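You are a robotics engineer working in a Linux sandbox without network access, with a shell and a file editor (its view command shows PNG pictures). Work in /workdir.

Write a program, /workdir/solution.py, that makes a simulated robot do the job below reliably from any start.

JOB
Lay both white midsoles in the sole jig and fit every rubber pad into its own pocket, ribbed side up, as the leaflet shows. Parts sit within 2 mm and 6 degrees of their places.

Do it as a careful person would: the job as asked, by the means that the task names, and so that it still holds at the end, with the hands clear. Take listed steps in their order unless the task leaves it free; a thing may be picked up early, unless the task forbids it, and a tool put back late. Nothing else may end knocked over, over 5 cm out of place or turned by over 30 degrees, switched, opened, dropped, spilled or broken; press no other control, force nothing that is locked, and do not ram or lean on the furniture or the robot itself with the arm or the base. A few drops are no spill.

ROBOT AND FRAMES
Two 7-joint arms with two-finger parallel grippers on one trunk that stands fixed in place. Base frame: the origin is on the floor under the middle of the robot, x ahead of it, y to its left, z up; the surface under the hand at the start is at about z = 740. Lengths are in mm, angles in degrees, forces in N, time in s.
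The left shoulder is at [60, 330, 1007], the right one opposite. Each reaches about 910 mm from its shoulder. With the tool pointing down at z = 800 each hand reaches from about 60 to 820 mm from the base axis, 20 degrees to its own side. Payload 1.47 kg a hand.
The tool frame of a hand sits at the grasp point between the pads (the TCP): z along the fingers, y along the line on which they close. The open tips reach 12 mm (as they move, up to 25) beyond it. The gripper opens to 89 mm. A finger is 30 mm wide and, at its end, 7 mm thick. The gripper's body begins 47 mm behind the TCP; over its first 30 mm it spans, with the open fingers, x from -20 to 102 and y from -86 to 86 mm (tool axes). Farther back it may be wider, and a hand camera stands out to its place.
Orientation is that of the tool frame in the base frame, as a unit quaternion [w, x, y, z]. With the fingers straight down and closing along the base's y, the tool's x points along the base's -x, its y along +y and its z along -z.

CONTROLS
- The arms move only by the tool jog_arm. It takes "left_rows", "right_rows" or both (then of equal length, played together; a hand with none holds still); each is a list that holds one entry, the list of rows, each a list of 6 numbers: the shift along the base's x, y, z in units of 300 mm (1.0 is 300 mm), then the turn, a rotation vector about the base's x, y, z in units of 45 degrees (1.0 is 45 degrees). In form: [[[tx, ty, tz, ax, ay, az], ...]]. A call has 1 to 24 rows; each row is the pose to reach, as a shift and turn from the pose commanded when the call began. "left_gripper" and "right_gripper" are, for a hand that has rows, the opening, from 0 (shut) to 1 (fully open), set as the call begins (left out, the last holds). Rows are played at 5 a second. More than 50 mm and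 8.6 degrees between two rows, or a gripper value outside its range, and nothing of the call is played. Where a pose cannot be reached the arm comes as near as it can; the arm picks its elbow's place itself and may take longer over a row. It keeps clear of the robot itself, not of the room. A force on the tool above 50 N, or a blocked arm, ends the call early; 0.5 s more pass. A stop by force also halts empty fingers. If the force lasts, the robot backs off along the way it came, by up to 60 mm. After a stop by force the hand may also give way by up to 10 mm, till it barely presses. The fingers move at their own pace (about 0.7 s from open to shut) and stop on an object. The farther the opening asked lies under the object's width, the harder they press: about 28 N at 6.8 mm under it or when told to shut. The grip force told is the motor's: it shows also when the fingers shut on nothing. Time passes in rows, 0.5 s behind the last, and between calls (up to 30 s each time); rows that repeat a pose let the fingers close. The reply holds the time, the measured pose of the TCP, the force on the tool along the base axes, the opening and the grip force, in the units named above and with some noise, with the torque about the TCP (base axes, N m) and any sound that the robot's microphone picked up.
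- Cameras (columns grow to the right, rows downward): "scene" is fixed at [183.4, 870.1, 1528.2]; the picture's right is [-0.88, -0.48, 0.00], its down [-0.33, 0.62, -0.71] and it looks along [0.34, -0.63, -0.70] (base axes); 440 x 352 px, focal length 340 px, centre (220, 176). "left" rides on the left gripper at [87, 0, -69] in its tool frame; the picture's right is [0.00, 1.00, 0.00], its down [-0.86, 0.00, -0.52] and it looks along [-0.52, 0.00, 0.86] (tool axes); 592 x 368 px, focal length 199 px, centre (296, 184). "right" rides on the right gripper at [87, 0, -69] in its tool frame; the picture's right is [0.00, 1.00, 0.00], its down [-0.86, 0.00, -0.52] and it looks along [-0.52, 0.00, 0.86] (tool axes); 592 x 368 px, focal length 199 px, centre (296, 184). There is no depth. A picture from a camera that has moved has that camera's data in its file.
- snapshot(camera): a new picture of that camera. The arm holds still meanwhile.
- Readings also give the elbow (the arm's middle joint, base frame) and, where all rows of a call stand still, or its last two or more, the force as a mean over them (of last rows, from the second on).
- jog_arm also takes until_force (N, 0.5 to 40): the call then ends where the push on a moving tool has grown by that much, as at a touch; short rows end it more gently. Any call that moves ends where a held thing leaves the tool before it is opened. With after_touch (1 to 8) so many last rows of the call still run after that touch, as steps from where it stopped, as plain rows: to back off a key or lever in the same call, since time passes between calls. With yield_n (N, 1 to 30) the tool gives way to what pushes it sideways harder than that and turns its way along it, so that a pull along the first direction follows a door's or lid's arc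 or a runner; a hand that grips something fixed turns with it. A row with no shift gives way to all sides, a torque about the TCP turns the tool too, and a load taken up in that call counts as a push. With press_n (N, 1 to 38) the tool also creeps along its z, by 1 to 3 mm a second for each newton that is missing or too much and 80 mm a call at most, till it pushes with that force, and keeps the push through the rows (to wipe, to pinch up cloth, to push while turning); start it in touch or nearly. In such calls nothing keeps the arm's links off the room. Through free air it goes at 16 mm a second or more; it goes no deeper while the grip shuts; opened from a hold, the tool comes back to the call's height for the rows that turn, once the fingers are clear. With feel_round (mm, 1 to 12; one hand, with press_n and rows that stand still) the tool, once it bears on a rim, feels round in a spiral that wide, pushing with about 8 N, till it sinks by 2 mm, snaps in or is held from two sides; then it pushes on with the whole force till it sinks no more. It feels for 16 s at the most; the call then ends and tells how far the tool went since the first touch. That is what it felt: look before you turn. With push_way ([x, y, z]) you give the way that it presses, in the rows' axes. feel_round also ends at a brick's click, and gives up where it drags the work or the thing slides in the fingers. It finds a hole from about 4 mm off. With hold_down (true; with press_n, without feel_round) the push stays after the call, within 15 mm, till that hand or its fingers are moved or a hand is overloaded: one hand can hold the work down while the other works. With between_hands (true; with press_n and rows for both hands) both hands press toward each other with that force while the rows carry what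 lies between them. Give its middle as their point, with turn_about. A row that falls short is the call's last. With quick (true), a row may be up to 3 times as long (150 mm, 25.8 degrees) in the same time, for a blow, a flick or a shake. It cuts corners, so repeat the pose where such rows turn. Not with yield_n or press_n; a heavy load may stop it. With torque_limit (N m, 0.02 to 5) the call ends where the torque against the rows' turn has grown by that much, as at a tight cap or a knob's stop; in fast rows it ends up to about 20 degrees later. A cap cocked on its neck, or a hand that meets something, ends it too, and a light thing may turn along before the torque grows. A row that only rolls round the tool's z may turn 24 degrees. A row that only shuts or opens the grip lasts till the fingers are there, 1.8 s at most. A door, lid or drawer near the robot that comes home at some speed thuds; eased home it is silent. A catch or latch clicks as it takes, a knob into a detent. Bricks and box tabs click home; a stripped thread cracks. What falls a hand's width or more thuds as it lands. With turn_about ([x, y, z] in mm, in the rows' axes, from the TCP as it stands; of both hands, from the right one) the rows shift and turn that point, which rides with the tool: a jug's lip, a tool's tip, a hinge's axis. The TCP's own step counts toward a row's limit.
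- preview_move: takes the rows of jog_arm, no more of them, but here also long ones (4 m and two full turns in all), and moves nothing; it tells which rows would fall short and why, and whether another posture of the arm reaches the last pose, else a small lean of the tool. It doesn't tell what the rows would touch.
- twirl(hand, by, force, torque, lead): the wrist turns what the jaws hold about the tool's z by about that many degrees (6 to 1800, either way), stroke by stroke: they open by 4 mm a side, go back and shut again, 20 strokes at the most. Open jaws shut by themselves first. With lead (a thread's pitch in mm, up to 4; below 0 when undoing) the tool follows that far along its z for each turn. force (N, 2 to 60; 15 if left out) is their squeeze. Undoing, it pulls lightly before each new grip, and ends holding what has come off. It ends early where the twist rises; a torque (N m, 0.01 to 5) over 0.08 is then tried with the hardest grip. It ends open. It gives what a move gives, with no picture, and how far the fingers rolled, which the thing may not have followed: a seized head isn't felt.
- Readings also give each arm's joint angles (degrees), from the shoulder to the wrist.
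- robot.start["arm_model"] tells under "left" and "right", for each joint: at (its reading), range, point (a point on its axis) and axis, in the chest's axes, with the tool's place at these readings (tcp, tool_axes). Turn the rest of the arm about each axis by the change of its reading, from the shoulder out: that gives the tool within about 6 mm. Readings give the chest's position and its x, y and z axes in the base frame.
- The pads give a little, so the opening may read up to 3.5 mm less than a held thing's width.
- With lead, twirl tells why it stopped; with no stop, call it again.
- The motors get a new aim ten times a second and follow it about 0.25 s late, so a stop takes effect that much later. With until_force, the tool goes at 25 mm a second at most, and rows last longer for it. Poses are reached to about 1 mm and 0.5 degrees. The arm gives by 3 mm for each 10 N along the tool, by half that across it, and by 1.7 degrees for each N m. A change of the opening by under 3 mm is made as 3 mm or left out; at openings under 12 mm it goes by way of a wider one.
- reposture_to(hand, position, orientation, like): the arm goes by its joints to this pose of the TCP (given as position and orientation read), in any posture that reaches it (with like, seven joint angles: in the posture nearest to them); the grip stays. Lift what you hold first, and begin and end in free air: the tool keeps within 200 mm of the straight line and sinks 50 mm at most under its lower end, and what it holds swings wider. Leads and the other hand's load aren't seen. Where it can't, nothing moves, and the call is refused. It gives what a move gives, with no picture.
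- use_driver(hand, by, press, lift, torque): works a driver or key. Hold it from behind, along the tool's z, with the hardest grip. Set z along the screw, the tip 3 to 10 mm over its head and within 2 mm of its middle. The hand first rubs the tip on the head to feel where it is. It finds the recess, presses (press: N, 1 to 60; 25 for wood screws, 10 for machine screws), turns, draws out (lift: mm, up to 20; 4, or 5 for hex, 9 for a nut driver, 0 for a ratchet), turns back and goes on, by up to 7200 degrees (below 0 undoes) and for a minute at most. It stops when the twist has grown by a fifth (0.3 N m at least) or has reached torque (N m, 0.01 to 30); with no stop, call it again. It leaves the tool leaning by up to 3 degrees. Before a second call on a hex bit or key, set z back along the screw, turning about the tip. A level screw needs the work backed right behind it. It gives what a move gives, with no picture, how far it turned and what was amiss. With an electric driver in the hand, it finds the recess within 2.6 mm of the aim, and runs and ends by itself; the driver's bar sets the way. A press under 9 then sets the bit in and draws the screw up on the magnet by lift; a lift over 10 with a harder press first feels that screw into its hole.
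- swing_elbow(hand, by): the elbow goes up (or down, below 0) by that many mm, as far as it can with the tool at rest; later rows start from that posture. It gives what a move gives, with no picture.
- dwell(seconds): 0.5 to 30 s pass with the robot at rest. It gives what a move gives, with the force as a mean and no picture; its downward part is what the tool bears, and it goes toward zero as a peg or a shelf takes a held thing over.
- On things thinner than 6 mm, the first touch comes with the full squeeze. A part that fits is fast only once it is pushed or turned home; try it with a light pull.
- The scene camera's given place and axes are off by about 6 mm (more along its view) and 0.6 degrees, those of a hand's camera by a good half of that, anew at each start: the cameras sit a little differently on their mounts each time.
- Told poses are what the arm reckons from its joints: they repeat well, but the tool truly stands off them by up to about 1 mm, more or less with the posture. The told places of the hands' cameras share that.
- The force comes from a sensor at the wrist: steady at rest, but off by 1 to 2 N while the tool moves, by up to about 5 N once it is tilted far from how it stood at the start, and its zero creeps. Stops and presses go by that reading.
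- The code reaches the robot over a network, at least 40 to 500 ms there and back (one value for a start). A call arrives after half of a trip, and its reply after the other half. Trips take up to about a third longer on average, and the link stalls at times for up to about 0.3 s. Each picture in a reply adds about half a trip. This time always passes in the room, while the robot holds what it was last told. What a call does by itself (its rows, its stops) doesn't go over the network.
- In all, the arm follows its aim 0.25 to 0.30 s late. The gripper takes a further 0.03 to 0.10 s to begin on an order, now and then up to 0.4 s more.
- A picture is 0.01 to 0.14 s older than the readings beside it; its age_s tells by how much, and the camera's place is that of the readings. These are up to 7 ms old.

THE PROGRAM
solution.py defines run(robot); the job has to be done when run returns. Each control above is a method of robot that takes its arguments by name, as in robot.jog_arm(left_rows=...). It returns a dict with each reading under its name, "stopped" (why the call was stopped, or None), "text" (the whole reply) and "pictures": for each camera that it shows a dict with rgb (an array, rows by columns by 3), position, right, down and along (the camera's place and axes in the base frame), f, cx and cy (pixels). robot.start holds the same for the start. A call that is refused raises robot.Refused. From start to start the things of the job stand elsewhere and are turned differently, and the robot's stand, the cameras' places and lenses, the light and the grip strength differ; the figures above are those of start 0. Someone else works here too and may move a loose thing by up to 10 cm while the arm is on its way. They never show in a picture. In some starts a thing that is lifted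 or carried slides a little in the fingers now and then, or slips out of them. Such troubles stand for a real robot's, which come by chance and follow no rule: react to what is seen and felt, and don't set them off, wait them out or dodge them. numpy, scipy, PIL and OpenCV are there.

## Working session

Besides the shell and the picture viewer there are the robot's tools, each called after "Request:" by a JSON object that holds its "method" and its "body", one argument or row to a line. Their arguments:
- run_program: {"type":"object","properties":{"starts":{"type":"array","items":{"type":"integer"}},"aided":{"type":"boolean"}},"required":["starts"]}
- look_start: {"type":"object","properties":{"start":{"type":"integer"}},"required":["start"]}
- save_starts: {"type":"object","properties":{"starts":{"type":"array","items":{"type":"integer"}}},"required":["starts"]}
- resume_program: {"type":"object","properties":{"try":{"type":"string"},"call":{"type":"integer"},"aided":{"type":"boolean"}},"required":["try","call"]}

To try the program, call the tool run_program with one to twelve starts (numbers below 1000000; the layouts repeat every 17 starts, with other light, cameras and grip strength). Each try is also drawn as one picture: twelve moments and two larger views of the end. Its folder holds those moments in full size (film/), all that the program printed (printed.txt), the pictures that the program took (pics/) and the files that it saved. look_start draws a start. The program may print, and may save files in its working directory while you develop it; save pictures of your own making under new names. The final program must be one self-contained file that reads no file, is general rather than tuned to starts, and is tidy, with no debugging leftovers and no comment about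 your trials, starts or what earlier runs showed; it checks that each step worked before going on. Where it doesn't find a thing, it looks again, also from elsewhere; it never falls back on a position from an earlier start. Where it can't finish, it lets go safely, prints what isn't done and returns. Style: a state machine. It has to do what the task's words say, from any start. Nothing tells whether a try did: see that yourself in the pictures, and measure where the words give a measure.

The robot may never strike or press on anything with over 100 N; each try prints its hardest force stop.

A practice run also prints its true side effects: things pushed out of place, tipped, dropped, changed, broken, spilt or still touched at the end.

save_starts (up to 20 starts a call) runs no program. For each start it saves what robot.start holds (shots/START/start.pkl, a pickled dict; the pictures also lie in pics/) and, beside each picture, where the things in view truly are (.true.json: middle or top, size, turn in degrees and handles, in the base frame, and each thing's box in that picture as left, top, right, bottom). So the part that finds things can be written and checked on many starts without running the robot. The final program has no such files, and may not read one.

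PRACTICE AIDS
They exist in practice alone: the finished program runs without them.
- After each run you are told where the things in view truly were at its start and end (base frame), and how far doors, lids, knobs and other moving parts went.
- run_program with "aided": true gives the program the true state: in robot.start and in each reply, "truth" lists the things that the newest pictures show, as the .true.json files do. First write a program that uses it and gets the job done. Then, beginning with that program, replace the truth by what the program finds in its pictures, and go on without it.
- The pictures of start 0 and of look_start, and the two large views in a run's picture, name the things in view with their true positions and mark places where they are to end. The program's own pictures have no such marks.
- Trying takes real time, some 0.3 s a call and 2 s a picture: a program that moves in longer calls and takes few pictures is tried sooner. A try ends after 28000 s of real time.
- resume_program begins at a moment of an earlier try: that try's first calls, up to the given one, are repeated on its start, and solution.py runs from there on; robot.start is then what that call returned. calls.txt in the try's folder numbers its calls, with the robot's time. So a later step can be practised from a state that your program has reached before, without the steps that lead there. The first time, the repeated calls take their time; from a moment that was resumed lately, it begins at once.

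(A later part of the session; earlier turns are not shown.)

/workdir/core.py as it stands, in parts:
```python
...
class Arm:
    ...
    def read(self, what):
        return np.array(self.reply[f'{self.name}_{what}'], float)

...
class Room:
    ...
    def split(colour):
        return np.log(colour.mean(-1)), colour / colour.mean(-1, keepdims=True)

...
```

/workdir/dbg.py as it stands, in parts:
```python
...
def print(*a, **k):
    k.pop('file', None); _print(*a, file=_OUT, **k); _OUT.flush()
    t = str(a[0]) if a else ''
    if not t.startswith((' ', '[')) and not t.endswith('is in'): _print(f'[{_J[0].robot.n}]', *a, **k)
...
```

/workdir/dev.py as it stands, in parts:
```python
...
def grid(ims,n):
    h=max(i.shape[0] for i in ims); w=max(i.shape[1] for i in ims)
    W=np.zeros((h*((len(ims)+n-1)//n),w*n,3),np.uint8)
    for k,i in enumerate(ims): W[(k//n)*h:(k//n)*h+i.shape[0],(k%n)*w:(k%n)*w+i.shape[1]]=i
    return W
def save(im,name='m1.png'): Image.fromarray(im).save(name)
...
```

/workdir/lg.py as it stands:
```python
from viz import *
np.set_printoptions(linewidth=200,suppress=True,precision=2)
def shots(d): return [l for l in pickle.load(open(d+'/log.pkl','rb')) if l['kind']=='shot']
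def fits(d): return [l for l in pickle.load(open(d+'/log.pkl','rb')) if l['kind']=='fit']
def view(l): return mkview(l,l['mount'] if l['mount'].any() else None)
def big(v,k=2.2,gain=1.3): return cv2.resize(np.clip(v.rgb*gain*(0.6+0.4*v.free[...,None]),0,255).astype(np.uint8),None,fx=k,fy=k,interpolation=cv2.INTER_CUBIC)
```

Request:
{"method": "run_program", "body": {
  "starts": [0,2,3,4,5,6],
  "aided": true
}}

```text
start 0: the program ran to its end; ended at 790 s after 398 calls; force stops 0; side effects: none; picture: runs/015_start0/film.png
truly, at the start (base frame, mm): sole jig middle [590.0, 160.0, 753.0], turned -90.0 degrees; midsole middle [596.0, 399.0, 749.0], turned -91.0 degrees; heel pad middle [743.0, 335.0, 745.0], turned 177.0 degrees; arch plate middle [451.0, 467.0, 745.0], turned -98.0 degrees; inner ball pad middle [855.0, -191.0, 745.0], turned -113.0 degrees; outer ball pad middle [522.0, 590.0, 745.0], turned 97.0 degrees; flex pad middle [681.0, -231.0, 745.0], turned 11.0 degrees; toe pad middle [536.0, 523.0, 745.0], turned -37.0 degrees; midsole middle [615.0, -32.0, 749.0], turned -97.0 degrees; heel pad middle [706.0, -142.0, 745.0], turned -112.0 degrees; arch plate middle [457.0, -59.0, 745.0], turned -91.0 degrees; inner ball pad middle [750.0, 405.0, 745.0], turned 122.0 degrees; outer ball pad middle [778.0, -110.0, 745.0], turned 101.0 degrees; flex pad middle [322.0, 522.0, 745.0], turned 160.0 degrees; toe pad middle [485.0, -160.0, 745.0], turned 137.0 degrees
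truly, at the end (base frame, mm): sole jig middle [547.0, 229.0, 753.0], turned -90.0 degrees; midsole middle [549.0, 282.0, 761.0], turned -90.0 degrees; heel pad middle [473.0, 284.0, 770.0], turned -91.0 degrees; arch plate middle [530.0, 288.0, 770.0], turned -90.0 degrees; outer ball pad middle [578.0, 301.0, 770.0], turned -89.0 degrees; flex pad middle [681.0, -231.0, 745.0], turned 11.0 degrees; toe pad middle [536.0, 523.0, 745.0], turned -37.0 degrees; midsole middle [550.0, 175.0, 761.0], turned -90.0 degrees; heel pad middle [474.0, 173.0, 770.0], turned -89.0 degrees; arch plate middle [531.0, 169.0, 770.0], turned -90.0 degrees; inner ball pad middle [750.0, 405.0, 745.0], turned 122.0 degrees; outer ball pad middle [591.0, 103.0, 752.0], turned -66.0 degrees; flex pad middle [322.0, 522.0, 745.0], turned 160.0 degrees; heel lift middle [500.0, 678.0, 743.0], turned -88.0 degrees; rubber top piece middle [586.0, 678.0, 743.0], turned -93.0 degrees; heel lift middle [687.0, 678.0, 743.0], turned -85.0 degrees
[48] calibrate: the jig is not where it was seen
[257] carry: the left hand stopped on its way (stopped in row 5 (left hand): the held thing left the tool; the commanded pose is now the measured one)
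[262] locate: no outer where one was expected
[283] survey: the jig is not to be seen
[305] survey: the jig is not to be seen
[350] locate: no outer where one was expected
[355] survey: the left hand stopped on its way (not there)
[375] survey: the jig is not to be seen
[396] survey: the jig is not to be seen
[397] Giving up: too many surveys
[398] Not done: outer -1, inner +1, inner -1, toe +1, toe -1, flex +1, flex -1

start 2: the program ran to its end; ended at 705 s after 413 calls; force stops 0; side effects: none; picture: runs/015_start2/film.png
truly, at the start (base frame, mm): sole jig middle [590.0, 110.0, 753.0], turned -90.0 degrees; midsole middle [590.0, 302.0, 749.0], turned -93.0 degrees; heel pad middle [636.0, 399.0, 745.0], turned 22.0 degrees; arch plate middle [522.0, 514.0, 745.0], turned -96.0 degrees; inner ball pad middle [380.0, 127.0, 745.0], turned 28.0 degrees; outer ball pad middle [743.0, 338.0, 745.0], turned -128.0 degrees; flex pad middle [563.0, -281.0, 745.0], turned -7.0 degrees; toe pad middle [600.0, 543.0, 745.0], turned 37.0 degrees; midsole middle [478.0, -93.0, 749.0], turned -89.0 degrees; heel pad middle [409.0, -247.0, 745.0], turned -34.0 degrees; arch plate middle [635.0, -132.0, 745.0], turned -57.0 degrees; inner ball pad middle [750.0, 424.0, 745.0], turned 42.0 degrees; outer ball pad middle [757.0, -161.0, 745.0], turned 38.0 degrees; flex pad middle [327.0, 282.0, 745.0], turned 147.0 degrees; toe pad middle [893.0, -174.0, 745.0], turned -143.0 degrees; leaflet middle [885.0, 123.0, 873.0], turned -89.0 degrees
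truly, at the end (base frame, mm): sole jig middle [590.0, 110.0, 753.0], turned -90.0 degrees; midsole middle [593.0, 164.0, 761.0], turned -90.0 degrees; heel pad middle [517.0, 166.0, 770.0], turned -90.0 degrees; arch plate middle [574.0, 170.0, 770.0], turned -90.0 degrees; inner ball pad middle [631.0, 146.0, 770.0], turned -90.0 degrees; outer ball pad middle [622.0, 183.0, 770.0], turned -90.0 degrees; flex pad middle [654.0, 165.0, 770.0], turned -91.0 degrees; toe pad middle [677.0, 163.0, 770.0], turned -92.0 degrees; midsole middle [592.0, 56.0, 761.0], turned -89.0 degrees; heel pad middle [516.0, 53.0, 770.0], turned -89.0 degrees; arch plate middle [573.0, 50.0, 770.0], turned -89.0 degrees; inner ball pad middle [629.0, 75.0, 770.0], turned -89.0 degrees; outer ball pad middle [621.0, 37.0, 770.0], turned -89.0 degrees; flex pad middle [653.0, 56.0, 770.0], turned -89.0 degrees; toe pad middle [676.0, 57.0, 770.0], turned -91.0 degrees; heel lift middle [500.0, 628.0, 743.0], turned -88.0 degrees
[413] All parts are in their places.

start 3: the program ran to its end; ended at 870 s after 465 calls; force stops 0; side effects: none; picture: runs/015_start3/film.png
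truly, at the start (base frame, mm): sole jig middle [590.0, 160.0, 753.0], turned -90.0 degrees; midsole middle [608.0, 340.0, 749.0], turned -94.0 degrees; heel pad middle [595.0, 474.0, 745.0], turned 156.0 degrees; arch plate middle [489.0, 475.0, 745.0], turned 17.0 degrees; inner ball pad middle [812.0, -92.0, 745.0], turned 128.0 degrees; outer ball pad middle [355.0, 389.0, 745.0], turned 25.0 degrees; flex pad middle [710.0, -132.0, 745.0], turned 2.0 degrees; toe pad middle [613.0, 601.0, 745.0], turned 69.0 degrees; midsole middle [497.0, -30.0, 749.0], turned -86.0 degrees; heel pad middle [713.0, -208.0, 745.0], turned -59.0 degrees; arch plate middle [494.0, -136.0, 745.0], turned -95.0 degrees; inner ball pad middle [448.0, 589.0, 745.0], turned -67.0 degrees; outer ball pad middle [425.0, -147.0, 745.0], turned 134.0 degrees; flex pad middle [785.0, 516.0, 745.0], turned 152.0 degrees; toe pad middle [608.0, -170.0, 745.0], turned -93.0 degrees
truly, at the end (base frame, mm): sole jig middle [590.0, 160.0, 753.0], turned -90.0 degrees; midsole middle [593.0, 214.0, 761.0], turned -90.0 degrees; heel pad middle [517.0, 216.0, 770.0], turned -91.0 degrees; arch plate middle [574.0, 220.0, 770.0], turned -90.0 degrees; inner ball pad middle [619.0, -250.0, 745.0], turned -75.0 degrees; outer ball pad middle [622.0, 234.0, 770.0], turned -90.0 degrees; flex pad middle [710.0, -132.0, 745.0], turned 2.0 degrees; toe pad middle [613.0, 601.0, 745.0], turned 69.0 degrees; midsole middle [592.0, 106.0, 761.0], turned -89.0 degrees; heel pad middle [516.0, 104.0, 770.0], turned -90.0 degrees; arch plate middle [573.0, 100.0, 770.0], turned -89.0 degrees; inner ball pad middle [301.0, 712.0, 745.0], turned -115.0 degrees; outer ball pad middle [622.0, 87.0, 770.0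], turned -89.0 degrees; flex pad middle [785.0, 516.0, 745.0], turned 152.0 degrees; toe pad middle [608.0, -170.0, 745.0], turned -93.0 degrees; heel lift middle [500.0, 678.0, 743.0], turned -88.0 degrees
[140] carry: the right hand stopped on its way (stopped in row 11 (right hand): the held thing left the tool; the commanded pose is now the measured one)
[144] locate: no heel where one was expected
[165] survey: the jig is not to be seen
[186] survey: the jig is not to be seen
[307] carry: the right hand stopped on its way (stopped in row 7 (right hand): the held thing left the tool; the commanded pose is now the measured one)
[311] locate: no inner where one was expected
[364] aim: the inner has slid in the fingers
[384] aim: the jig is no longer where it was
[397] survey: the left hand stopped on its way (not there)
[434] aim: the jig is no longer where it was
[463] survey: the jig is not to be seen
[464] Giving up: too many surveys
[465] Not done: inner +1, inner -1, toe +1, toe -1, flex +1, flex -1

start 4: the program ran to its end; ended at 1297 s after 722 calls; force stops 0; side effects: none; picture: runs/015_start4/film.png
truly, at the start (base frame, mm): sole jig middle [590.0, -40.0, 753.0], turned -90.0 degrees; midsole middle [594.0, 197.0, 749.0], turned -99.0 degrees; heel pad middle [822.0, 382.0, 745.0], turned 14.0 degrees; arch plate middle [679.0, 314.0, 745.0], turned -136.0 degrees; inner ball pad middle [584.0, -337.0, 745.0], turned 23.0 degrees; outer ball pad middle [379.0, 161.0, 745.0], turned 44.0 degrees; flex pad middle [634.0, -396.0, 745.0], turned -2.0 degrees; toe pad middle [599.0, 372.0, 745.0], turned 131.0 degrees; midsole middle [590.0, -224.0, 749.0], turned -94.0 degrees; heel pad middle [770.0, -425.0, 745.0],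 turned 113.0 degrees; arch plate middle [424.0, -281.0, 745.0], turned -92.0 degrees; inner ball pad middle [793.0, 248.0, 745.0], turned -32.0 degrees; outer ball pad middle [343.0, -134.0, 745.0], turned -150.0 degrees; flex pad middle [406.0, 314.0, 745.0], turned -173.0 degrees; toe pad middle [466.0, -385.0, 745.0], turned 139.0 degrees; heel lift middle [500.0, 478.0, 743.0], turned -88.0 degrees
truly, at the end (base frame, mm): sole jig middle [590.0, -40.0, 753.0], turned -90.0 degrees; midsole middle [593.0, 14.0, 761.0], turned -91.0 degrees; heel pad middle [516.0, 17.0, 770.0], turned -91.0 degrees; arch plate middle [573.0, 20.0, 770.0], turned -90.0 degrees; inner ball pad middle [630.0, -4.0, 770.0], turned -91.0 degrees; outer ball pad middle [621.0, 33.0, 770.0], turned -91.0 degrees; flex pad middle [654.0, 14.0, 770.0], turned -91.0 degrees; toe pad middle [676.0, 12.0, 770.0], turned -91.0 degrees; midsole middle [593.0, -93.0, 761.0], turned -91.0 degrees; flex pad middle [600.0, -20.0, 771.0], turned -99.0 degrees; toe pad middle [677.0, -93.0, 770.0], turned -90.0 degrees; heel lift middle [500.0, 478.0, 743.0], turned -88.0 degrees; heel lift middle [502.0, 570.0, 743.0], turned -93.0 degrees; rubber top piece middle [586.0, 478.0, 743.0], turned -93.0 degrees; heel lift middle [590.0, 570.0, 743.0], turned -85.0 degrees; heel lift middle [687.0, 478.0, 743.0], turned -85.0 degrees
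[67] insert: the grip on the sole has changed
[187] carry: the left hand stopped on its way (stopped in row 10 (left hand): the held thing left the tool; the commanded pose is now the measured one)
[191] locate: no heel where one was expected
[216] locate: no heel where one was expected
[236] survey: the jig is not to be seen
[290] aim: the outer has slid in the fingers
[310] aim: the outer has slid in the fingers
[316] lay_down: something lies in the way
[330] aim: the outer has slid in the fingers
[350] aim: the outer has slid in the fingers
[452] aim: the inner has slid in the fingers
[505] insert: the toe does not go into its seat
[535] insert: the toe does not go into its seat
[644] carry: the right hand stopped on its way (stopped in row 14 (right hand): the held thing left the tool; the commanded pose is now the measured one)
[649] locate: no flex where one was expected
[677] survey: the left hand stopped on its way (not there)
[699] locate: no flex where one was expected
[720] survey: the jig is not to be seen
[721] Giving up: too many surveys
[722] Not done: flex -1

start 5: the program ran to its end; ended at 928 s after 521 calls; force stops 0; side effects: none; picture: runs/015_start5/film.png
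truly, at the start (base frame, mm): sole jig middle [590.0, -40.0, 753.0], turned -90.0 degrees; midsole middle [528.0, 178.0, 749.0], turned -92.0 degrees; heel pad middle [654.0, 263.0, 745.0], turned -177.0 degrees; arch plate middle [767.0, 377.0, 745.0], turned -23.0 degrees; inner ball pad middle [410.0, -355.0, 745.0], turned -144.0 degrees; outer ball pad middle [685.0, 385.0, 745.0], turned 69.0 degrees; flex pad middle [671.0, -429.0, 745.0], turned 7.0 degrees; toe pad middle [421.0, 334.0, 745.0], turned 19.0 degrees; midsole middle [549.0, -226.0, 749.0], turned -95.0 degrees; heel pad middle [873.0, -390.0, 745.0], turned -79.0 degrees; arch plate middle [513.0, -364.0, 745.0], turned -83.0 degrees; inner ball pad middle [676.0, 155.0, 745.0], turned 133.0 degrees; outer ball pad middle [819.0, -301.0, 745.0], turned 123.0 degrees; flex pad middle [413.0, 417.0, 745.0], turned -155.0 degrees; toe pad middle [605.0, -326.0, 745.0], turned -55.0 degrees
truly, at the end (base frame, mm): sole jig middle [633.0, -9.0, 753.0], turned -86.0 degrees; midsole middle [633.0, 46.0, 761.0], turned -87.0 degrees; heel pad middle [557.0, 42.0, 770.0], turned -86.0 degrees; arch plate middle [614.0, 50.0, 770.0], turned -87.0 degrees; inner ball pad middle [672.0, 30.0, 770.0], turned -87.0 degrees; outer ball pad middle [661.0, 66.0, 770.0], turned -87.0 degrees; flex pad middle [694.0, 49.0, 770.0], turned -87.0 degrees; toe pad middle [717.0, 50.0, 770.0], turned -88.0 degrees; midsole middle [640.0, -63.0, 761.0], turned -86.0 degrees; heel pad middle [564.0, -71.0, 770.0], turned -87.0 degrees; arch plate middle [621.0, -70.0, 770.0], turned -86.0 degrees; inner ball pad middle [676.0, -43.0, 770.0], turned -86.0 degrees; outer ball pad middle [670.0, -80.0, 770.0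], turned -85.0 degrees; flex pad middle [701.0, -59.0, 770.0], turned -86.0 degrees; toe pad middle [723.0, -57.0, 770.0], turned -86.0 degrees; heel lift middle [500.0, 478.0, 743.0], turned -88.0 degrees
[46] calibrate: the jig is not where it was seen
[185] locate: no heel where one was expected
[247] insert: the heel does not go into its seat
[521] All parts are in their places.

start 6: the program ran to its end; ended at 864 s after 478 calls; force stops 0; side effects: none; picture: runs/015_start6/film.png
truly, at the start (base frame, mm): sole jig middle [627.0, 130.0, 753.0], turned -174.0 degrees; midsole middle [324.0, 331.0, 749.0], turned -9.0 degrees; heel pad middle [663.0, 436.0, 745.0], turned 84.0 degrees; arch plate middle [765.0, 412.0, 745.0], turned 151.0 degrees; inner ball pad middle [564.0, -261.0, 745.0], turned -18.0 degrees; outer ball pad middle [663.0, 321.0, 745.0], turned -79.0 degrees; flex pad middle [588.0, -188.0, 745.0], turned 29.0 degrees; toe pad middle [432.0, 109.0, 745.0], turned 64.0 degrees; midsole middle [602.0, -86.0, 749.0], turned -97.0 degrees; heel pad middle [796.0, -215.0, 745.0], turned 32.0 degrees; arch plate middle [441.0, -114.0, 745.0], turned -95.0 degrees; inner ball pad middle [506.0, 452.0, 745.0], turned 42.0 degrees; outer ball pad middle [317.0, -93.0, 745.0], turned -103.0 degrees; flex pad middle [850.0, 396.0, 745.0], turned 159.0 degrees; toe pad middle [678.0, -182.0, 745.0], turned -34.0 degrees
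truly, at the end (base frame, mm): sole jig middle [627.0, 130.0, 753.0], turned -174.0 degrees; midsole middle [682.0, 135.0, 761.0], turned -174.0 degrees; heel pad middle [563.0, 198.0, 770.0], turned -173.0 degrees; arch plate middle [685.0, 154.0, 770.0], turned -174.0 degrees; inner ball pad middle [668.0, 96.0, 770.0], turned -174.0 degrees; outer ball pad middle [703.0, 108.0, 770.0], turned -175.0 degrees; flex pad middle [687.0, 74.0, 770.0], turned -175.0 degrees; toe pad middle [690.0, 51.0, 770.0], turned -174.0 degrees; midsole middle [573.0, 123.0, 761.0], turned -174.0 degrees; heel pad middle [676.0, 211.0, 770.0], turned -174.0 degrees; arch plate middle [566.0, 142.0, 770.0], turned -174.0 degrees; inner ball pad middle [595.0, 88.0, 770.0], turned -174.0 degrees; outer ball pad middle [557.0, 93.0, 770.0], turned -173.0 degrees; flex pad middle [580.0, 62.0, 770.0], turned -174.0 degrees; toe pad middle [584.0, 39.0, 770.0], turned -172.0 degrees; heel lift middle [500.0, 628.0, 743.0], turned -88.0 degrees
[149] approach: the heel is no longer where it was
[156] approach: the heel is no longer where it was
[340] insert: the toe does not go into its seat
[478] All parts are in their places.
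```

```bash
cd /workdir; grep -h keys runs/015_start0/full.txt | cut -c1-400; for s in 0 3 4; do echo == $s; grep -B7 -A4 "held thing left" runs/015_start$s/full.txt | grep -v "STOP\|fit " | cut -c1-170; done
```

```text
     keys ['stopped', 'text', 'taken', 'truth', 'pictures']
== 0
[245 t=470] approach outer -1 at [639.6, -50.8, 740.1, 109.6] left line -103.9 flip 0 pitch 0 -> -1 [579.6, 155.1, 765.1, 270.0]
[249 t=482] grip 
     touch [639.3, -51.2, 764.3] f [0.2, 0.1, 0.6] w 38.8 
     truth outer ball pad off [0.0, 0.1, -0.1] tilt 0 z [740.0, 750.0]
[254 t=490] carry 
carry: the left hand stopped on its way (stopped in row 5 (left hand): the held thing left the tool; the commanded pose is now the measured one)
[257 t=498] recover 
[259 t=500] choose 
[259 t=500] locate 
      swing_elbow
== 3
[131 t=237] approach heel 1 at [712.6, -208.5, 739.8, -59.1] right line 90 flip 0 pitch 0 -> -1 [516.7, 103.9, 764.8, 269.9]
[133 t=240] grip 
     touch [712.5, -207.7, 761.4] f [0.0, 0.0, -0.1] w 56.8 
     truth heel pad off [-0.5, -0.0, 0.2] tilt 0 z [740.0, 750.0]
[138 t=247] carry 
carry: the right hand stopped on its way (stopped in row 11 (right hand): the held thing left the tool; the commanded pose is now the measured one)
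[140 t=251] recover 
[142 t=254] choose 
[142 t=254] locate 
locate: no heel where one was expected
--
[296 t=535] choose 
[296 t=535] locate 
[299 t=542] approach inner 1 at [811.9, -92.5, 739.8, 127.7] right line 162 flip 0 pitch -20 -> None [660.0, -21.3, 739.8, 87.4]
[301 t=547] grip 
     touch [809.1, -96.2, 767.0] f [0.1, 0.4, 0.5] w 44.5 
[305 t=554] carry 
carry: the right hand stopped on its way (stopped in row 7 (right hand): the held thing left the tool; the commanded pose is now the measured one)
[307 t=557] recover 
[309 t=560] choose 
[309 t=560] locate 
locate: no inner where one was expected
== 4
[176 t=312] choose 
[176 t=312] locate 
[179 t=319] approach heel 1 at [822.9, 383.2, 740.3, 14.7] left line 90 flip 180 pitch -15 -> None [560.0, 139.6, 740.3, -10.1]
[181 t=323] grip 
     touch [821.3, 382.2, 765.3] f [-0.2, 0.8, 0.4] w 56.9 
[185 t=330] carry 
carry: the left hand stopped on its way (stopped in row 10 (left hand): the held thing left the tool; the commanded pose is now the measured one)
[187 t=334] recover 
[189 t=336] choose 
[189 t=336] locate 
locate: no heel where one was expected
--
[633 t=1105] approach flex -1 at [379.9, 282.4, 740.3, -178.5] right line -103.9 flip 180 pitch 0 -> -1 [654.2, -94.7, 765.3, 269.4]
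[637 t=1116] grip 
     touch [379.6, 280.7, 765.5] f [0.2, -0.4, 0.0] w 28.8 
     truth flex pad off [-0.8, -0.4, -0.3] tilt 1 z [740.0, 751.0]
[642 t=1123] carry 
carry: the right hand stopped on its way (stopped in row 14 (right hand): the held thing left the tool; the commanded pose is now the measured one)
[644 t=1128] recover 
[646 t=1130] choose 
[646 t=1130] locate 
      swing_elbow
```

```bash
cd /workdir && for s in 0 2 3 4 5 6; do echo == $s; grep -A2 "\] aim" runs/015_start$s/full.txt | grep "truth\|fit aim" | paste - - | sed -e 's/ *truth //; s/ *fit aim/ |/; s/, -\?0.0, -\?0.0\]/]/; s/ z \[.*\]\t//' | awk -F'd \\[' '{split($2,a,","); if (a[1]*a[1]+a[2]*a[2]>0.36 || $0 ~ /q 0\.[0-7]/ || $0 !~ /tilt 0/) print}' ; done | cut -c1-170
```

```text
== 0
midsole off [-0.5, -0.5, -0.0] tilt 0 | q 0.79 n 472 mis 0.26 d [0.0, -0.0, -0.0, 0.0]
== 2
arch plate off [-1.2, 0.1, 0.2] tilt 0 | q 0.96 n 103 mis 0.05 d [1.0, -0.0, -0.0, -0.1]
heel pad off [-1.3, 0.3, -0.8] tilt 1 | q 0.9 n 116 mis 0.14 d [0.1, -0.1, -0.0, -0.2]
heel pad off [-0.9, -0.4, 0.1] tilt 1 | q 0.85 n 115 mis 0.19 d [0.1, 0.1, -0.0, -0.1]
outer ball pad off [0.2, 0.0, 0.4] tilt 1 | q 0.97 n 65 mis 0.06 d [0.3, 0.1, -0.0, -0.3]
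toe pad off [0.6, -0.1, -0.3] tilt 1 | q 0.94 n 79 mis 0.07 d [0.0, 0.1, -0.0, 0.5]
flex pad off [0.3, 0.3, -0.5] tilt 1 | q 0.94 n 80 mis 0.13 d [0.2, -0.1, -0.0, 0.0]
flex pad off [0.2, -1.3, 0.3] tilt 1 | q 0.95 n 80 mis 0.13 d [-0.1, 0.1, -0.0, -0.1]
== 3
midsole off [0.5, 0.2, -0.5] tilt 0 | q 0.78 n 473 mis 0.17 d [0.0, 0.0, -0.0, 0.0]
heel pad off [-1.1, 0.5, 0.2] tilt 1 | q 0.93 n 116 mis 0.12 d [0.0, -0.1, -0.0, -0.0]
outer ball pad off [0.5, -0.8, 0.5] tilt 0 | q 0.62 n 63 mis 0.38 d [-0.1, -0.0, -0.0, -0.5]
inner ball pad off [-0.4, -2.1, -1.2] tilt 1 | q 0.64 n 70 mis 0.28 d [-0.3, -3.7, -0.0, -1.5]
inner ball pad off [0.5, 0.5, 0.2] tilt 0 | q 0.54 n 65 mis 0.58 d [-0.0, 0.4, 0.0, -1.5]
== 4
arch plate off [-1.1, -0.0, -0.1] tilt 1 | q 0.97 n 103 mis 0.06 d [0.4, 0.1, -0.0, -0.1]
outer ball pad off [0.7, 1.0, -0.3] tilt 0 | q 0.82 n 65 mis 0.27 d [2.0, -0.0, 0.0, 0.1]
outer ball pad off [-0.2, 0.2, -3.1] tilt 0 | q 0.56 n 61 mis 0.33 d [-0.7, 2.0, -0.0, -2.4]
outer ball pad off [0.0, 0.2, 0.3] tilt 0 | q 0.72 n 65 mis 0.33 d [1.5, -0.1, 0.0, 0.3]
outer ball pad off [-0.1, 0.1, -0.2] tilt 1 | q 0.75 n 65 mis 0.35 d [1.1, -0.0, 0.0, -0.5]
outer ball pad off [-0.1, -0.4, 0.2] tilt 0 | q 0.79 n 63 mis 0.21 d [-0.0, 0.0, -0.0, -0.1]
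outer ball pad off [-0.2, 0.3, -0.2] tilt 0 | q 0.95 n 63 mis 0.07 d [0.6, 0.1, -0.0, 0.1]
inner ball pad off [-0.5, -1.4, -1.4] tilt 1 | q 0.89 n 62 mis 0.13 d [1.4, -0.8, -0.0, 1.2]
inner ball pad off [-0.8, -0.5, 0.6] tilt 1 | q 0.99 n 67 mis 0.05 d [0.2, 0.1, -0.0, -0.0]
toe pad off [-0.1, -0.7, 0.3] tilt 1 | q 0.96 n 75 mis 0.06 d [-0.1, 0.2, -0.0, 0.6]
flex pad off [0.5, 0.1, -0.8] tilt 1 | q 0.88 n 77 mis 0.16 d [0.1, -0.1, -0.0, -0.2]
== 5
midsole off [0.6, 0.3, -0.0] tilt 0 | q 0.79 n 473 mis 0.23 d [-0.0, 0.0, -0.0, -0.0]
arch plate off [-1.5, -0.8, -0.4] tilt 0 | q 0.99 n 104 mis 0.05 d [0.6, 0.2, -0.0, 0.1]
arch plate off [0.4, 0.6, 0.6] tilt 1 | q 0.97 n 104 mis 0.09 d [0.5, 0.1, -0.0, 0.0]
heel pad off [-0.8, 0.5, -0.1] tilt 1 | q 0.78 n 118 mis 0.28 d [0.1, 0.0, -0.0, -0.1]
outer ball pad off [0.6, -0.1, 0.2] tilt 1 | q 0.97 n 65 mis 0.07 d [0.2, 0.1, -0.0, -0.0]
outer ball pad off [0.5, -0.0, 0.6] tilt 1 | q 0.84 n 62 mis 0.18 d [0.2, 0.0, -0.0, 0.2]
inner ball pad off [-0.7, -0.1, 0.8] tilt 1 | q 0.8 n 66 mis 0.2 d [-0.1, 0.1, -0.0, 0.1]
toe pad off [1.1, 0.7, -0.1] tilt 1 | q 0.92 n 79 mis 0.09 d [-0.0, -0.0, -0.0, -0.6]
toe pad off [1.3, 0.6, 1.1] tilt 1 | q 0.96 n 77 mis 0.08 d [0.0, 0.0, -0.0, 0.2]
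flex pad off [1.1, 0.8, 0.8] tilt 1 | q 0.94 n 79 mis 0.15 d [0.1, 0.0, -0.0, -0.1]
flex pad off [0.2, 0.1, 0.5] tilt 1 | q 0.94 n 79 mis 0.13 d [-0.2, -0.0, -0.0, -0.4]
== 6
midsole off [0.2, -0.3, -0.8] tilt 0 | q 0.75 n 459 mis 0.19 d [0.0, 0.0, -0.0, -0.0]
midsole off [0.1, -0.5, -0.6] tilt 1 | q 0.6 n 397 mis 0.41 d [0.2, 0.2, -0.0, 0.2]
arch plate off [-0.7, 1.0, -0.3] tilt 0 | q 0.92 n 104 mis 0.08 d [0.1, -0.7, -0.0, 0.1]
outer ball pad off [0.2, 0.7, 0.4] tilt 1 | q 0.69 n 65 mis 0.33 d [-0.0, 0.1, -0.0, 0.0]
outer ball pad off [-0.5, -0.8, -0.3] tilt 1 | q 0.92 n 63 mis 0.07 d [-0.1, -0.3, -0.0, 0.4]
inner ball pad off [-0.1, 0.2, 0.9] tilt 1 | q 0.79 n 66 mis 0.31 d [-0.1, 0.2, 0.0, -0.7]
toe pad off [-0.4, -1.4, -0.1] tilt 1 | q 0.97 n 94 mis 0.07 d [-0.2, -0.1, -0.0, -0.8]
flex pad off [0.2, 0.0, 0.5] tilt 1 | q 0.84 n 79 mis 0.22 d [-0.1, 0.0, -0.0, -0.4]
flex pad off [-0.8, -0.5, 0.1] tilt 1 | q 0.92 n 83 mis 0.13 d [-0.0, -0.1, -0.0, -0.8]
```

```bash
cd /workdir && cat > t15.py <<'E'
from lg import *
import sys
ims=[]
for a in sys.argv[1:]:
    d,c=a.split(':'); l=[l for l in shots('runs/'+d) if l['call']>=int(c)][0]; print(d,l['call'],l['state'])
    ims.append(cv2.resize(np.clip(view(l).rgb*1.2,0,255).astype(np.uint8),None,fx=1.3,fy=1.3,interpolation=cv2.INTER_CUBIC))
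dev.save(dev.grid(ims,2))
E
python t15.py 015_start0:260 015_start4:647 015_start3:142 015_start4:189; sed -n '/^\[35[0-9] /,/^\[39[0-9] /p' runs/015_start3/full.txt | cut -c1-200 | head -50
```

```text
015_start0 262 locate
015_start4 649 locate
015_start3 144 locate
015_start4 191 locate
[350 t=650] choose 
[350 t=650] locate 
[352 t=653] approach inner 1 at [640.4, -89.8, 739.8, 110.8] right line 103.9 flip 180 pitch 0 -> 1 [627.0, -394.6, 764.8, 269.7]
     fit approach q 1.0 n 145 mis 0.03 d [-0.6, 0.8, -0.0, 0.2, 0.0, -0.0]
[355 t=662] grip 
     touch [640.9, -89.8, 764.0] f [0.1, 0.2, 0.3] w 39.2 
     truth inner ball pad off [0.2, 0.0, 0.2] tilt 0 z [740.0, 750.0]
     fit grip q 0.93 n 68 mis 0.12 d [-0.8, -0.3, -0.0, 0.2, 0.0, -0.0]
[360 t=668] carry 
[363 t=677] aim 
     truth inner ball pad off [-0.4, -2.1, -1.2] tilt 1 z [783.0, 794.0]
     fit aim q 0.64 n 70 mis 0.28 d [-0.3, -3.7, -0.0, -1.5, 0.0, -0.0]
aim: the inner has slid in the fingers
[364 t=677] recover 
[366 t=679] carry 
[368 t=682] lay_down 
     touch [618.7, -250.7, 772.5] f [-0.2, 0.1, 0.3] w 26.0 
[372 t=689] choose 
[372 t=689] locate 
[374 t=691] approach inner 1 at [620.4, -253.7, 739.8, -75.5] right line 103.9 flip 180 pitch 0 -> 1 [627.0, -394.6, 764.8, 269.7]
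     fit approach q 1.0 n 145 mis 0.03 d [0.2, -0.2, -0.0, 0.1, 0.0, -0.0]
[376 t=694] grip 
     touch [620.3, -253.0, 763.9] f [0.0, 0.5, 0.2] w 39.2 
     truth inner ball pad off [-0.6, 1.0, 0.2] tilt 0 z [740.0, 750.0]
     fit grip q 1.0 n 65 mis 0.04 d [-0.2, 0.1, -0.0, -0.7, 0.0, -0.0]
[381 t=701] carry 
[383 t=704] aim 
     truth inner ball pad off [0.5, 0.5, 0.2] tilt 0 z [786.0, 796.0]
     fit aim q 0.54 n 65 mis 0.58 d [-0.0, 0.4, 0.0, -1.5, -0.0, 0.0]
     fit refit_sole q 0.12 n 187 mis 0.85 d [-1.2, 1.1, -0.0, -0.6, -0.0, 0.0]
aim: the jig is no longer where it was
[384 t=704] recover 
[386 t=707] carry 
[388 t=710] lay_down 
     touch [618.9, -249.2, 769.6] f [0.1, 0.3, 0.0] w 26.0 
[392 t=718] choose 
```

View /workdir/m1.png

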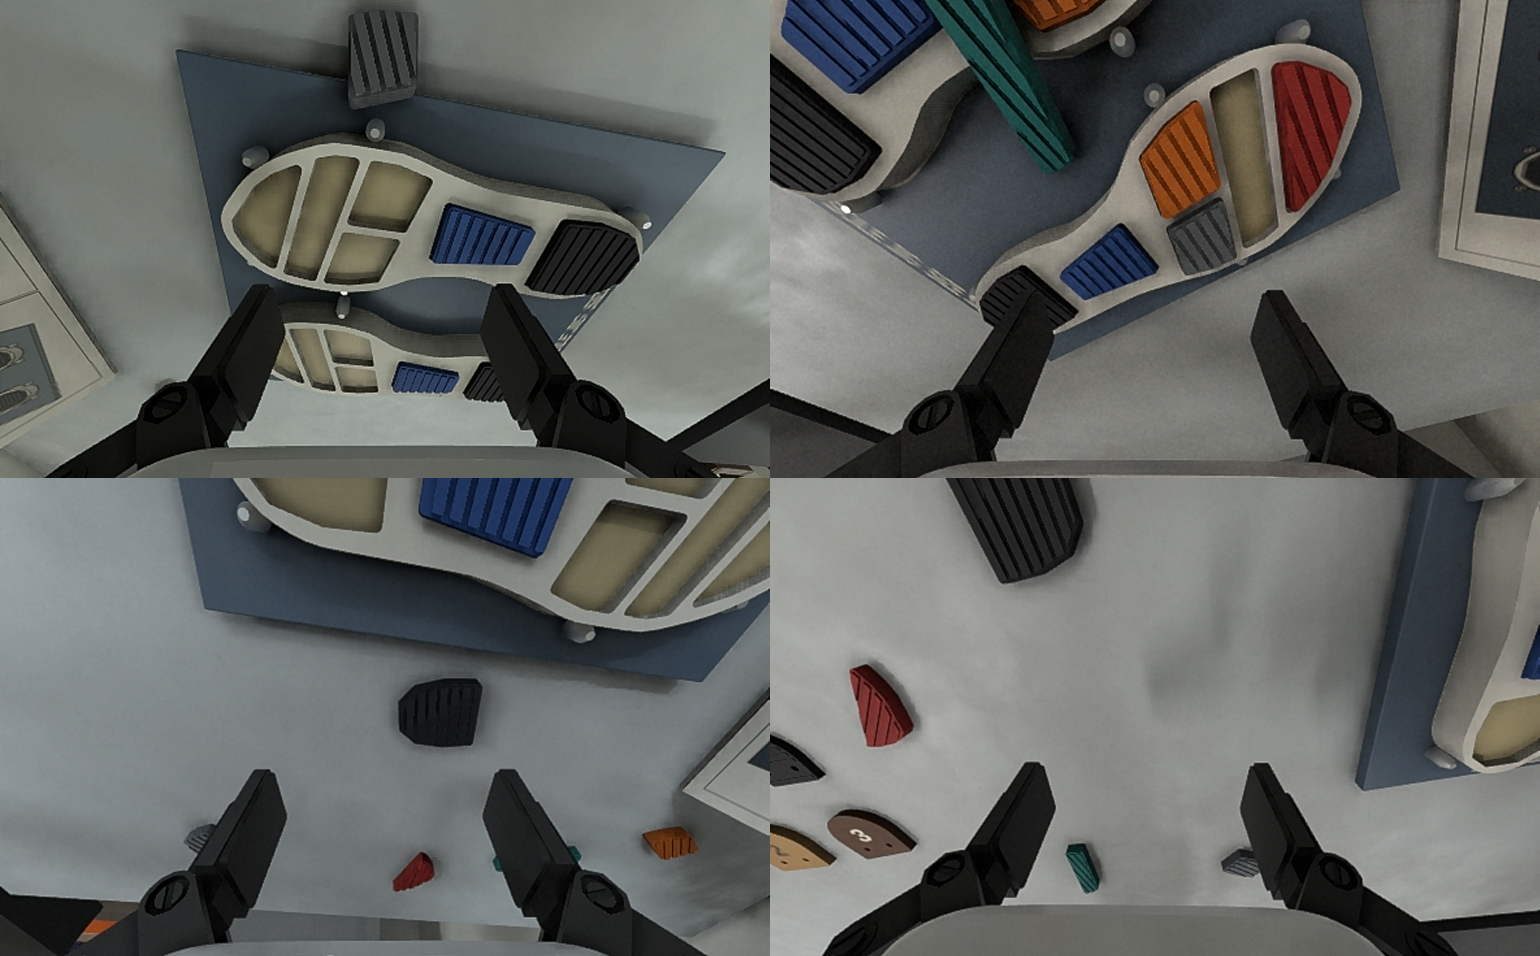

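```bash
cd /workdir && cat > t16.py <<'E'
from lg import *
import sys
last={}
for l in shots('runs/'+sys.argv[1]):
    for t in l['truth'] or []:
        if sys.argv[2] in t['name']:
            k=(t['name'],tuple(t['centre']),t['tilt'])
            if k not in last and l['load'] is None: last[k]=1; print(l['call'],l['state'],k,t['yaw'])
E
python t16.py 015_start3 inner; sed -n '/^\[392 /,$p' runs/015_start3/full.txt | cut -c1-260 | head -50; grep -B3 -A2 "survey: the left hand stopped" runs/015_start[04]/full.txt | cut -c1-200
```

```text
6 survey ('inner ball pad', (812.0, -92.0, 745.0), 0) 128.0
6 survey ('inner ball pad', (448.0, 589.0, 745.0), 0) -67.0
311 locate ('inner ball pad', (757.0, -58.0, 745.0), 0) 110.0
352 locate ('inner ball pad', (640.0, -89.0, 745.0), 0) 111.0
374 locate ('inner ball pad', (620.0, -253.0, 745.0), 0) -76.0
396 survey ('inner ball pad', (619.0, -250.0, 745.0), 0) -75.0
446 survey ('inner ball pad', (301.0, 712.0, 745.0), 0) -115.0
[392 t=718] choose 
[392 t=718] survey 
survey: the left hand stopped on its way (not there)
[397 t=728] recover 
[398 t=729] choose table 739.80 jig [587.4, -430.9, 739.8, 269.7] leaflet [760.0, 172.5, 739.8, -87.0] [('inner', 3.6, [619.0, -250.0]), ('toe', 3.5, [609.0, -168.0]), ('flex', 5.0, [706.0, -133.0])]
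[398 t=729] survey 
      swing_elbow
[419 t=765] calibrate 
[419 t=765] take_stock 
[419 t=765] choose table 739.80 jig [70.1, 752.9, 739.8, 270.0] leaflet [760.0, 172.5, 739.8, -86.5] [('inner', 1.7, [451.0, 590.0]), ('toe', 0.1, [614.0, 602.0])]
[419 t=765] locate 
      swing_elbow
[423 t=786] approach inner -1 at [448.4, 589.0, 739.8, -67.2] left line -103.9 flip 180 pitch 0 -> -1 [109.6, 716.4, 764.8, 270.0]
     fit approach q 1.0 n 145 mis 0.02 d [-0.1, -0.2, -0.0, -0.2, 0.0, 0.0]
[426 t=794] grip 
     touch [448.3, 588.5, 764.2] f [0.2, 0.7, -0.9] w 39.2 
     truth inner ball pad off [-0.3, 0.2, 0.2] tilt 0 z [740.0, 750.0]
     fit grip q 0.99 n 67 mis 0.06 d [-0.3, -0.0, -0.0, 0.4, 0.0, 0.0]
[431 t=801] carry 
[433 t=806] aim 
     truth inner ball pad off [0.5, 0.2, 0.4] tilt 0 z [786.0, 796.0]
     fit aim q 0.92 n 65 mis 0.1 d [-0.4, 0.2, -0.0, -0.5, 0.0, 0.0]
     fit refit_sole q 0.1 n 197 mis 0.94 d [0.0, -0.7, 0.0, 0.4, 0.0, -0.0]
aim: the jig is no longer where it was
[434 t=806] recover 
[436 t=808] carry 
[438 t=812] lay_down 
     touch [299.3, 710.8, 770.1] f [0.3, 0.2, -0.7] w 26.0 
[442 t=819] choose 
[442 t=819] survey 
      swing_elbow
survey: the jig is not to be seen
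[463 t=857] recover 
[464 t=867] choose table 739.80 jig [70.1, 752.9, 739.8, 270.0] leaflet [760.0, 172.5, 739.8, -87.0] [('inner', 1.7, [300.0, 712.0]), ('toe', 0.1, [614.0, 602.0])]
[464 t=867] survey 
Giving up: too many surveys
[464 t=867] finish 
Not done: inner +1, inner -1, toe +1, toe -1, flex +1, flex -1
runs/015_start0/full.txt-[350 t=690] recover 
runs/015_start0/full.txt-[351 t=691] choose 
runs/015_start0/full.txt-[351 t=691] survey 
runs/015_start0/full.txt:survey: the left hand stopped on its way (not there)
runs/015_start0/full.txt-[355 t=701] recover 
runs/015_start0/full.txt-[356 t=702] choose table 740.07 jig [548.4, 228.2, 740.1, 270.0] leaflet [792.5, 160.0, 740.1, -89.5] [('outer', 0.4, [599.0, 106.0]), ('inner', 2.8, [750.0, 406.0]), ('inner'
--
runs/015_start4/full.txt-[672 t=1175] take_stock 
runs/015_start4/full.txt-[672 t=1175] choose table 740.26 jig [66.7, 636.5, 740.3, 270.9] leaflet [761.5, -12.5, 740.3, -97.0] []
runs/015_start4/full.txt-[672 t=1175] survey 
runs/015_start4/full.txt:survey: the left hand stopped on its way (not there)
runs/015_start4/full.txt-[677 t=1200] recover 
runs/015_start4/full.txt-[678 t=1200] choose table 740.26 jig [66.7, 636.5, 740.3, 270.9] leaflet [761.5, -12.5, 740.3, -97.0] []
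```

```bash
cd /workdir && p(){ sed -n "/^\[$2 /,/^\[$3 /p" runs/015_start$1/full.txt | cut -c1-150 | grep -v "choose\|carry\|recover"; echo; }; grep -B12 "insert: the grip on" runs/015_start4/full.txt | cut -c1-150; grep -B4 "lies in the way" runs/015_start4/full.txt| cut -c1-150;  grep -B15 "does not go" runs/015_start[456]/full.txt -h | cut -c1-150; grep -h -B3 "no heel\|no longer" runs/015_start[56]/full.txt | cut -c1-150; python t16.py 015_start5 heel; python t16.py 015_start6 heel
```

```text
     fit approach q 0.96 n 548 mis 0.06 d [0.4, -0.1, -0.0, -0.1, 0.0, -0.0]
[57 t=118] grip 
     touch [578.8, 205.1, 759.8] f [-0.5, 0.5, 0.8] w 66.0 
     truth midsole off [-1.0, 0.2, -0.3] tilt 0 z [740.0, 758.0]
     fit grip q 0.87 n 465 mis 0.13 d [0.2, 0.2, -0.0, -0.0, -0.0, -0.0]
[62 t=126] carry 
[64 t=130] aim 
     truth midsole off [-1.0, -1.1, -0.3] tilt 0 z [786.0, 804.0]
     fit aim q 0.82 n 466 mis 0.14 d [0.0, 0.0, -0.0, -0.0, -0.0, 0.0]
     fit fit_beds q 0.99 n 154 mis 0.04 d [-0.0, 0.1, 0.0, -0.1, 0.0, -0.0]
[65 t=130] insert want [575.65, 20.67, 780.67] tilt 0 w 54.5
     touch [575.4, 21.2, 787.9] f [-0.1, 0.8, 1.0] w 52.3 
insert: the grip on the sole has changed
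[310 t=572] recover 
[312 t=575] carry 
[314 t=577] lay_down 
     touch [680.4, -197.3, 780.5] f [0.2, -0.4, 0.1] w 0.0 
lay_down: something lies in the way
     touch [594.8, 373.1, 764.7] f [0.4, 0.2, 0.8] w 35.5 
     truth toe pad off [-0.8, -0.8, -0.3] tilt 0 z [740.0, 750.0]
     fit grip q 0.97 n 75 mis 0.05 d [0.4, -0.1, -0.0, 1.7, -0.0, 0.0]
[490 t=866] carry 
      swing_elbow
[494 t=877] aim 
     truth toe pad off [-0.0, -1.0, -0.4] tilt 0 z [786.0, 797.0]
     fit aim q 0.95 n 75 mis 0.05 d [0.0, 0.0, -0.0, 0.3, -0.0, 0.0]
     fit refit_sole q 0.98 n 156 mis 0.04 d [0.2, -0.5, -0.0, 0.0, 0.0, 0.0]
[495 t=877] insert want [680.74, 8.78, 795.81] tilt 0 w 22.8
     touch [680.9, 9.2, 800.1] f [-0.1, 0.2, 1.0] w 22.8 
     touch [681.0, 9.4, 799.9] f [0.0, 0.4, 1.2] w 22.8 
     touch [680.6, 8.2, 798.3] f [0.3, 0.5, 0.5] w 22.8 
     touch [680.2, 8.3, 799.4] f [0.3, 0.6, 1.6] w 22.8 
     touch [681.3, 8.9, 799.9] f [0.2, 0.1, 1.2] w 22.8 
insert: the toe does not go into its seat
--
[517 t=911] grip 
     touch [684.8, 139.5, 764.5] f [0.3, 0.0, 1.2] w 35.5 
     truth toe pad off [0.1, -0.5, -0.3] tilt 0 z [740.0, 750.0]
     fit grip q 0.96 n 74 mis 0.06 d [-0.0, 0.4, -0.0, 1.5, -0.0, 0.0]
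[522 t=918] carry 
[524 t=922] aim 
     truth toe pad off [0.4, -1.5, 0.8] tilt 0 z [787.0, 797.0]
     fit aim q 0.95 n 75 mis 0.05 d [-0.1, 0.1, 0.0, 0.1, -0.0, 0.0]
     fit refit_sole q 1.0 n 157 mis 0.03 d [0.1, 0.5, 0.0, -0.3, -0.0, -0.0]
[525 t=922] insert want [680.53, 8.92, 795.57] tilt 0 w 22.8
     touch [680.7, 9.0, 798.7] f [-0.1, 0.3, 0.6] w 22.8 
     touch [680.4, 9.7, 798.8] f [-0.2, -0.1, 1.4] w 22.8 
     touch [680.7, 7.8, 799.5] f [0.1, 0.3, 1.4] w 22.8 
     touch [679.5, 8.6, 799.7] f [0.3, 0.3, 1.4] w 22.8 
     touch [681.6, 9.3, 798.9] f [0.2, 0.4, 0.8] w 22.8 
insert: the toe does not go into its seat
--
[229 t=441] grip 
     touch [519.2, -191.5, 761.3] f [0.0, 0.0, 0.7] w 57.6 
     truth heel pad off [-0.1, 0.6, 0.3] tilt 0 z [740.0, 750.0]
     fit grip q 0.89 n 116 mis 0.14 d [1.1, 0.2, -0.0, -0.1, -0.0, -0.0]
[234 t=448] carry 
[236 t=451] aim 
     truth heel pad off [-0.7, 0.6, -0.3] tilt 0 z [785.0, 796.0]
     fit aim q 0.82 n 116 mis 0.19 d [0.1, 0.0, -0.0, -0.0, 0.0, -0.0]
     fit refit_sole q 0.97 n 424 mis 0.05 d [-0.4, 2.1, -0.0, 0.1, -0.0, -0.0]
[237 t=451] insert want [561.89, -68.59, 793.26] tilt 0 w 43.6
     touch [562.0, -68.9, 796.9] f [-0.1, -0.1, -0.2] w 43.6 
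     touch [561.4, -67.1, 798.6] f [0.3, -0.4, 0.6] w 43.6 
     touch [562.6, -70.4, 797.6] f [0.1, -0.2, 0.6] w 43.6 
     touch [561.1, -68.0, 798.2] f [0.3, -0.5, 0.1] w 43.6 
     touch [562.4, -68.9, 798.7] f [-0.5, 0.0, 0.2] w 43.6 
insert: the heel does not go into its seat
--
[321 t=592] grip 
     touch [678.0, -176.4, 764.4] f [0.0, -0.4, 0.2] w 35.5 
     truth toe pad off [0.1, 0.3, 0.3] tilt 0 z [740.0, 750.0]
     fit grip q 0.97 n 77 mis 0.08 d [-0.3, -0.6, -0.0, -2.5, -0.0, 0.0]
[326 t=599] carry 
[329 t=606] aim 
     truth toe pad off [0.6, -1.0, 0.5] tilt 0 z [786.0, 796.0]
     fit aim q 0.97 n 76 mis 0.06 d [-0.1, -0.1, -0.0, -0.7, -0.0, -0.0]
     fit refit_sole q 0.95 n 156 mis 0.09 d [0.3, -0.6, 0.0, -0.4, 0.0, -0.0]
[330 t=606] insert want [586.58, 35.42, 794.74] tilt 0 w 22.8
     touch [587.1, 35.7, 798.8] f [0.3, -0.1, 0.8] w 22.8 
     touch [585.2, 35.1, 799.8] f [0.0, -0.2, 0.4] w 22.8 
     touch [587.3, 35.8, 798.5] f [-0.2, -0.3, -0.1] w 22.8 
     touch [587.0, 33.5, 799.9] f [0.1, -0.4, 0.3] w 22.8 
     touch [586.5, 37.0, 799.1] f [-0.2, -0.9, 0.6] w 22.8 
insert: the toe does not go into its seat
heel +1 is in
[183 t=339] choose 
[183 t=339] locate 
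locate: no heel where one was expected
--
[143 t=275] locate 
[146 t=282] approach heel 1 at [796.0, -215.8, 739.7, 32.1] right line 90 flip 0 pitch 10 -> None [640.0, -50.1, 739.7, 74.1]
     fit approach q 0.53 n 194 mis 0.43 d [0.3, 0.1, -0.0, 0.1, -0.0, 0.0]
approach: the heel is no longer where it was
--
[150 t=292] locate 
[153 t=298] approach heel 1 at [796.0, -215.7, 739.7, 32.0] right line 90 flip 0 pitch 10 -> None [640.0, -50.1, 739.7, 73.9]
     fit approach q 0.55 n 194 mis 0.41 d [0.4, -0.1, -0.0, 0.1, -0.0, 0.0]
approach: the heel is no longer where it was
7 survey ('heel pad', (654.0, 263.0, 745.0), 0) -177.0
7 survey ('heel pad', (873.0, -390.0, 745.0), 0) -79.0
11 survey ('heel lift', (687.0, 478.0, 743.0), 0) -85.0
13 survey ('heel lift', (500.0, 478.0, 743.0), 0) -88.0
183 check ('heel pad', (557.0, 42.0, 770.0), 0) -86.0
225 locate ('heel pad', (520.0, -191.0, 745.0), 0) -59.0
234 grip ('heel pad', (519.0, -191.0, 745.0), 0) -59.0
257 locate ('heel pad', (459.0, -111.0, 745.0), 0) -96.0
264 grip ('heel pad', (459.0, -110.0, 745.0), 0) -97.0
281 check ('heel pad', (564.0, -70.0, 770.0), 0) -87.0
406 check ('heel pad', (564.0, -71.0, 770.0), 0) -87.0
433 check ('heel pad', (557.0, 43.0, 770.0), 0) -86.0
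6 survey ('heel pad', (663.0, 436.0, 745.0), 0) 84.0
6 survey ('heel pad', (796.0, -215.0, 745.0), 0) 32.0
10 survey ('heel lift', (687.0, 628.0, 743.0), 0) -85.0
12 survey ('heel lift', (500.0, 628.0, 743.0), 0) -88.0
176 locate ('heel pad', (641.0, -51.0, 745.0), 0) 74.0
184 grip ('heel pad', (640.0, -52.0, 745.0), 0) 74.0
193 check ('heel pad', (675.0, 209.0, 770.0), 0) -173.0
202 grip ('heel pad', (662.0, 436.0, 745.0), 0) 84.0
211 check ('heel pad', (563.0, 199.0, 770.0), 0) -173.0
234 check ('heel pad', (675.0, 210.0, 770.0), 0) -174.0
260 check ('heel pad', (564.0, 199.0, 770.0), 0) -173.0
297 check ('heel pad', (676.0, 209.0, 770.0), 0) -174.0
367 check ('heel pad', (563.0, 198.0, 770.0), 0) -173.0
435 check ('heel pad', (676.0, 211.0, 770.0), 0) -174.0
```

```bash
cd /workdir && cat > t17.py <<'E'
import re,sys,glob,collections,numpy as np
S=collections.defaultdict(list)
for d in sys.argv[1:]:
    L=open(d+'/full.txt').read().split('\n')
    for i,l in enumerate(L):
        m=re.search(r'approach (\w+) (-?\d) at .* (left|right) line (\S+) flip (\d+) pitch (\S+)',l)
        if m: cur=m.groups()
        if '] insert want' in l:
            w=eval(re.search(r'want (\[.*?\])',l).group(1)); hs=[]; k=i+1
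            while 'touch' in L[k]: hs.append(eval(re.search(r'touch (\[.*?\])',L[k]).group(1))[2]-w[2]); k+=1
            ok='] check' in L[k]
            S[cur[0]].append((len(hs) if ok else 0, cur[4], d.split('start')[1], np.round(hs,1).tolist()))
for k,v in S.items():
    print(k,len(v),'first',sum(x[0]==1 for x in v),'fail',sum(x[0]==0 for x in v),'home',np.round(np.percentile([x[3][-1] for x in v if x[0]],[0,50,100]),1))
    print('    ',[(x[0],x[1],x[2],x[3][0]) for x in v if x[0]!=1])
E
python t17.py runs/015*; python t15.py 015_start6:147 015_start5:184
```

```text
sole 13 first 12 fail 1 home [0.1 0.4 0.7]
     [(0, '0', '4', 7.2)]
arch 12 first 11 fail 0 home [-0.2  0.2  0.7]
     [(4, '0', '6', 4.6)]
heel 13 first 9 fail 1 home [-0.2  0.2  0.8]
     [(3, '180', '0', 3.8), (4, '0', '3', 4.7), (0, '180', '5', 3.6), (5, '180', '5', 5.1)]
outer 11 first 9 fail 0 home [-0.4  0.   0.4]
     [(2, '0', '6', 3.2), (5, '180', '6', 3.6)]
inner 8 first 6 fail 0 home [-0.4  0.1  0.6]
     [(2, '0', '2', 3.9), (4, '180', '4', 4.1)]
toe 11 first 3 fail 3 home [-0.2  0.2  0.5]
     [(3, '0', '2', 4.0), (4, '180', '2', 4.2), (0, '180', '4', 4.3), (0, '180', '4', 3.1), (4, '180', '4', 3.6), (5, '180', '5', 3.4), (4, '180', '5', 4.1), (0, '180', '6', 4.1)]
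flex 7 first 5 fail 0 home [3.1 3.6 4.2]
     [(4, '180', '2', 4.6), (5, '0', '6', 4.6)]
015_start6 149 approach
015_start5 185 locate
```

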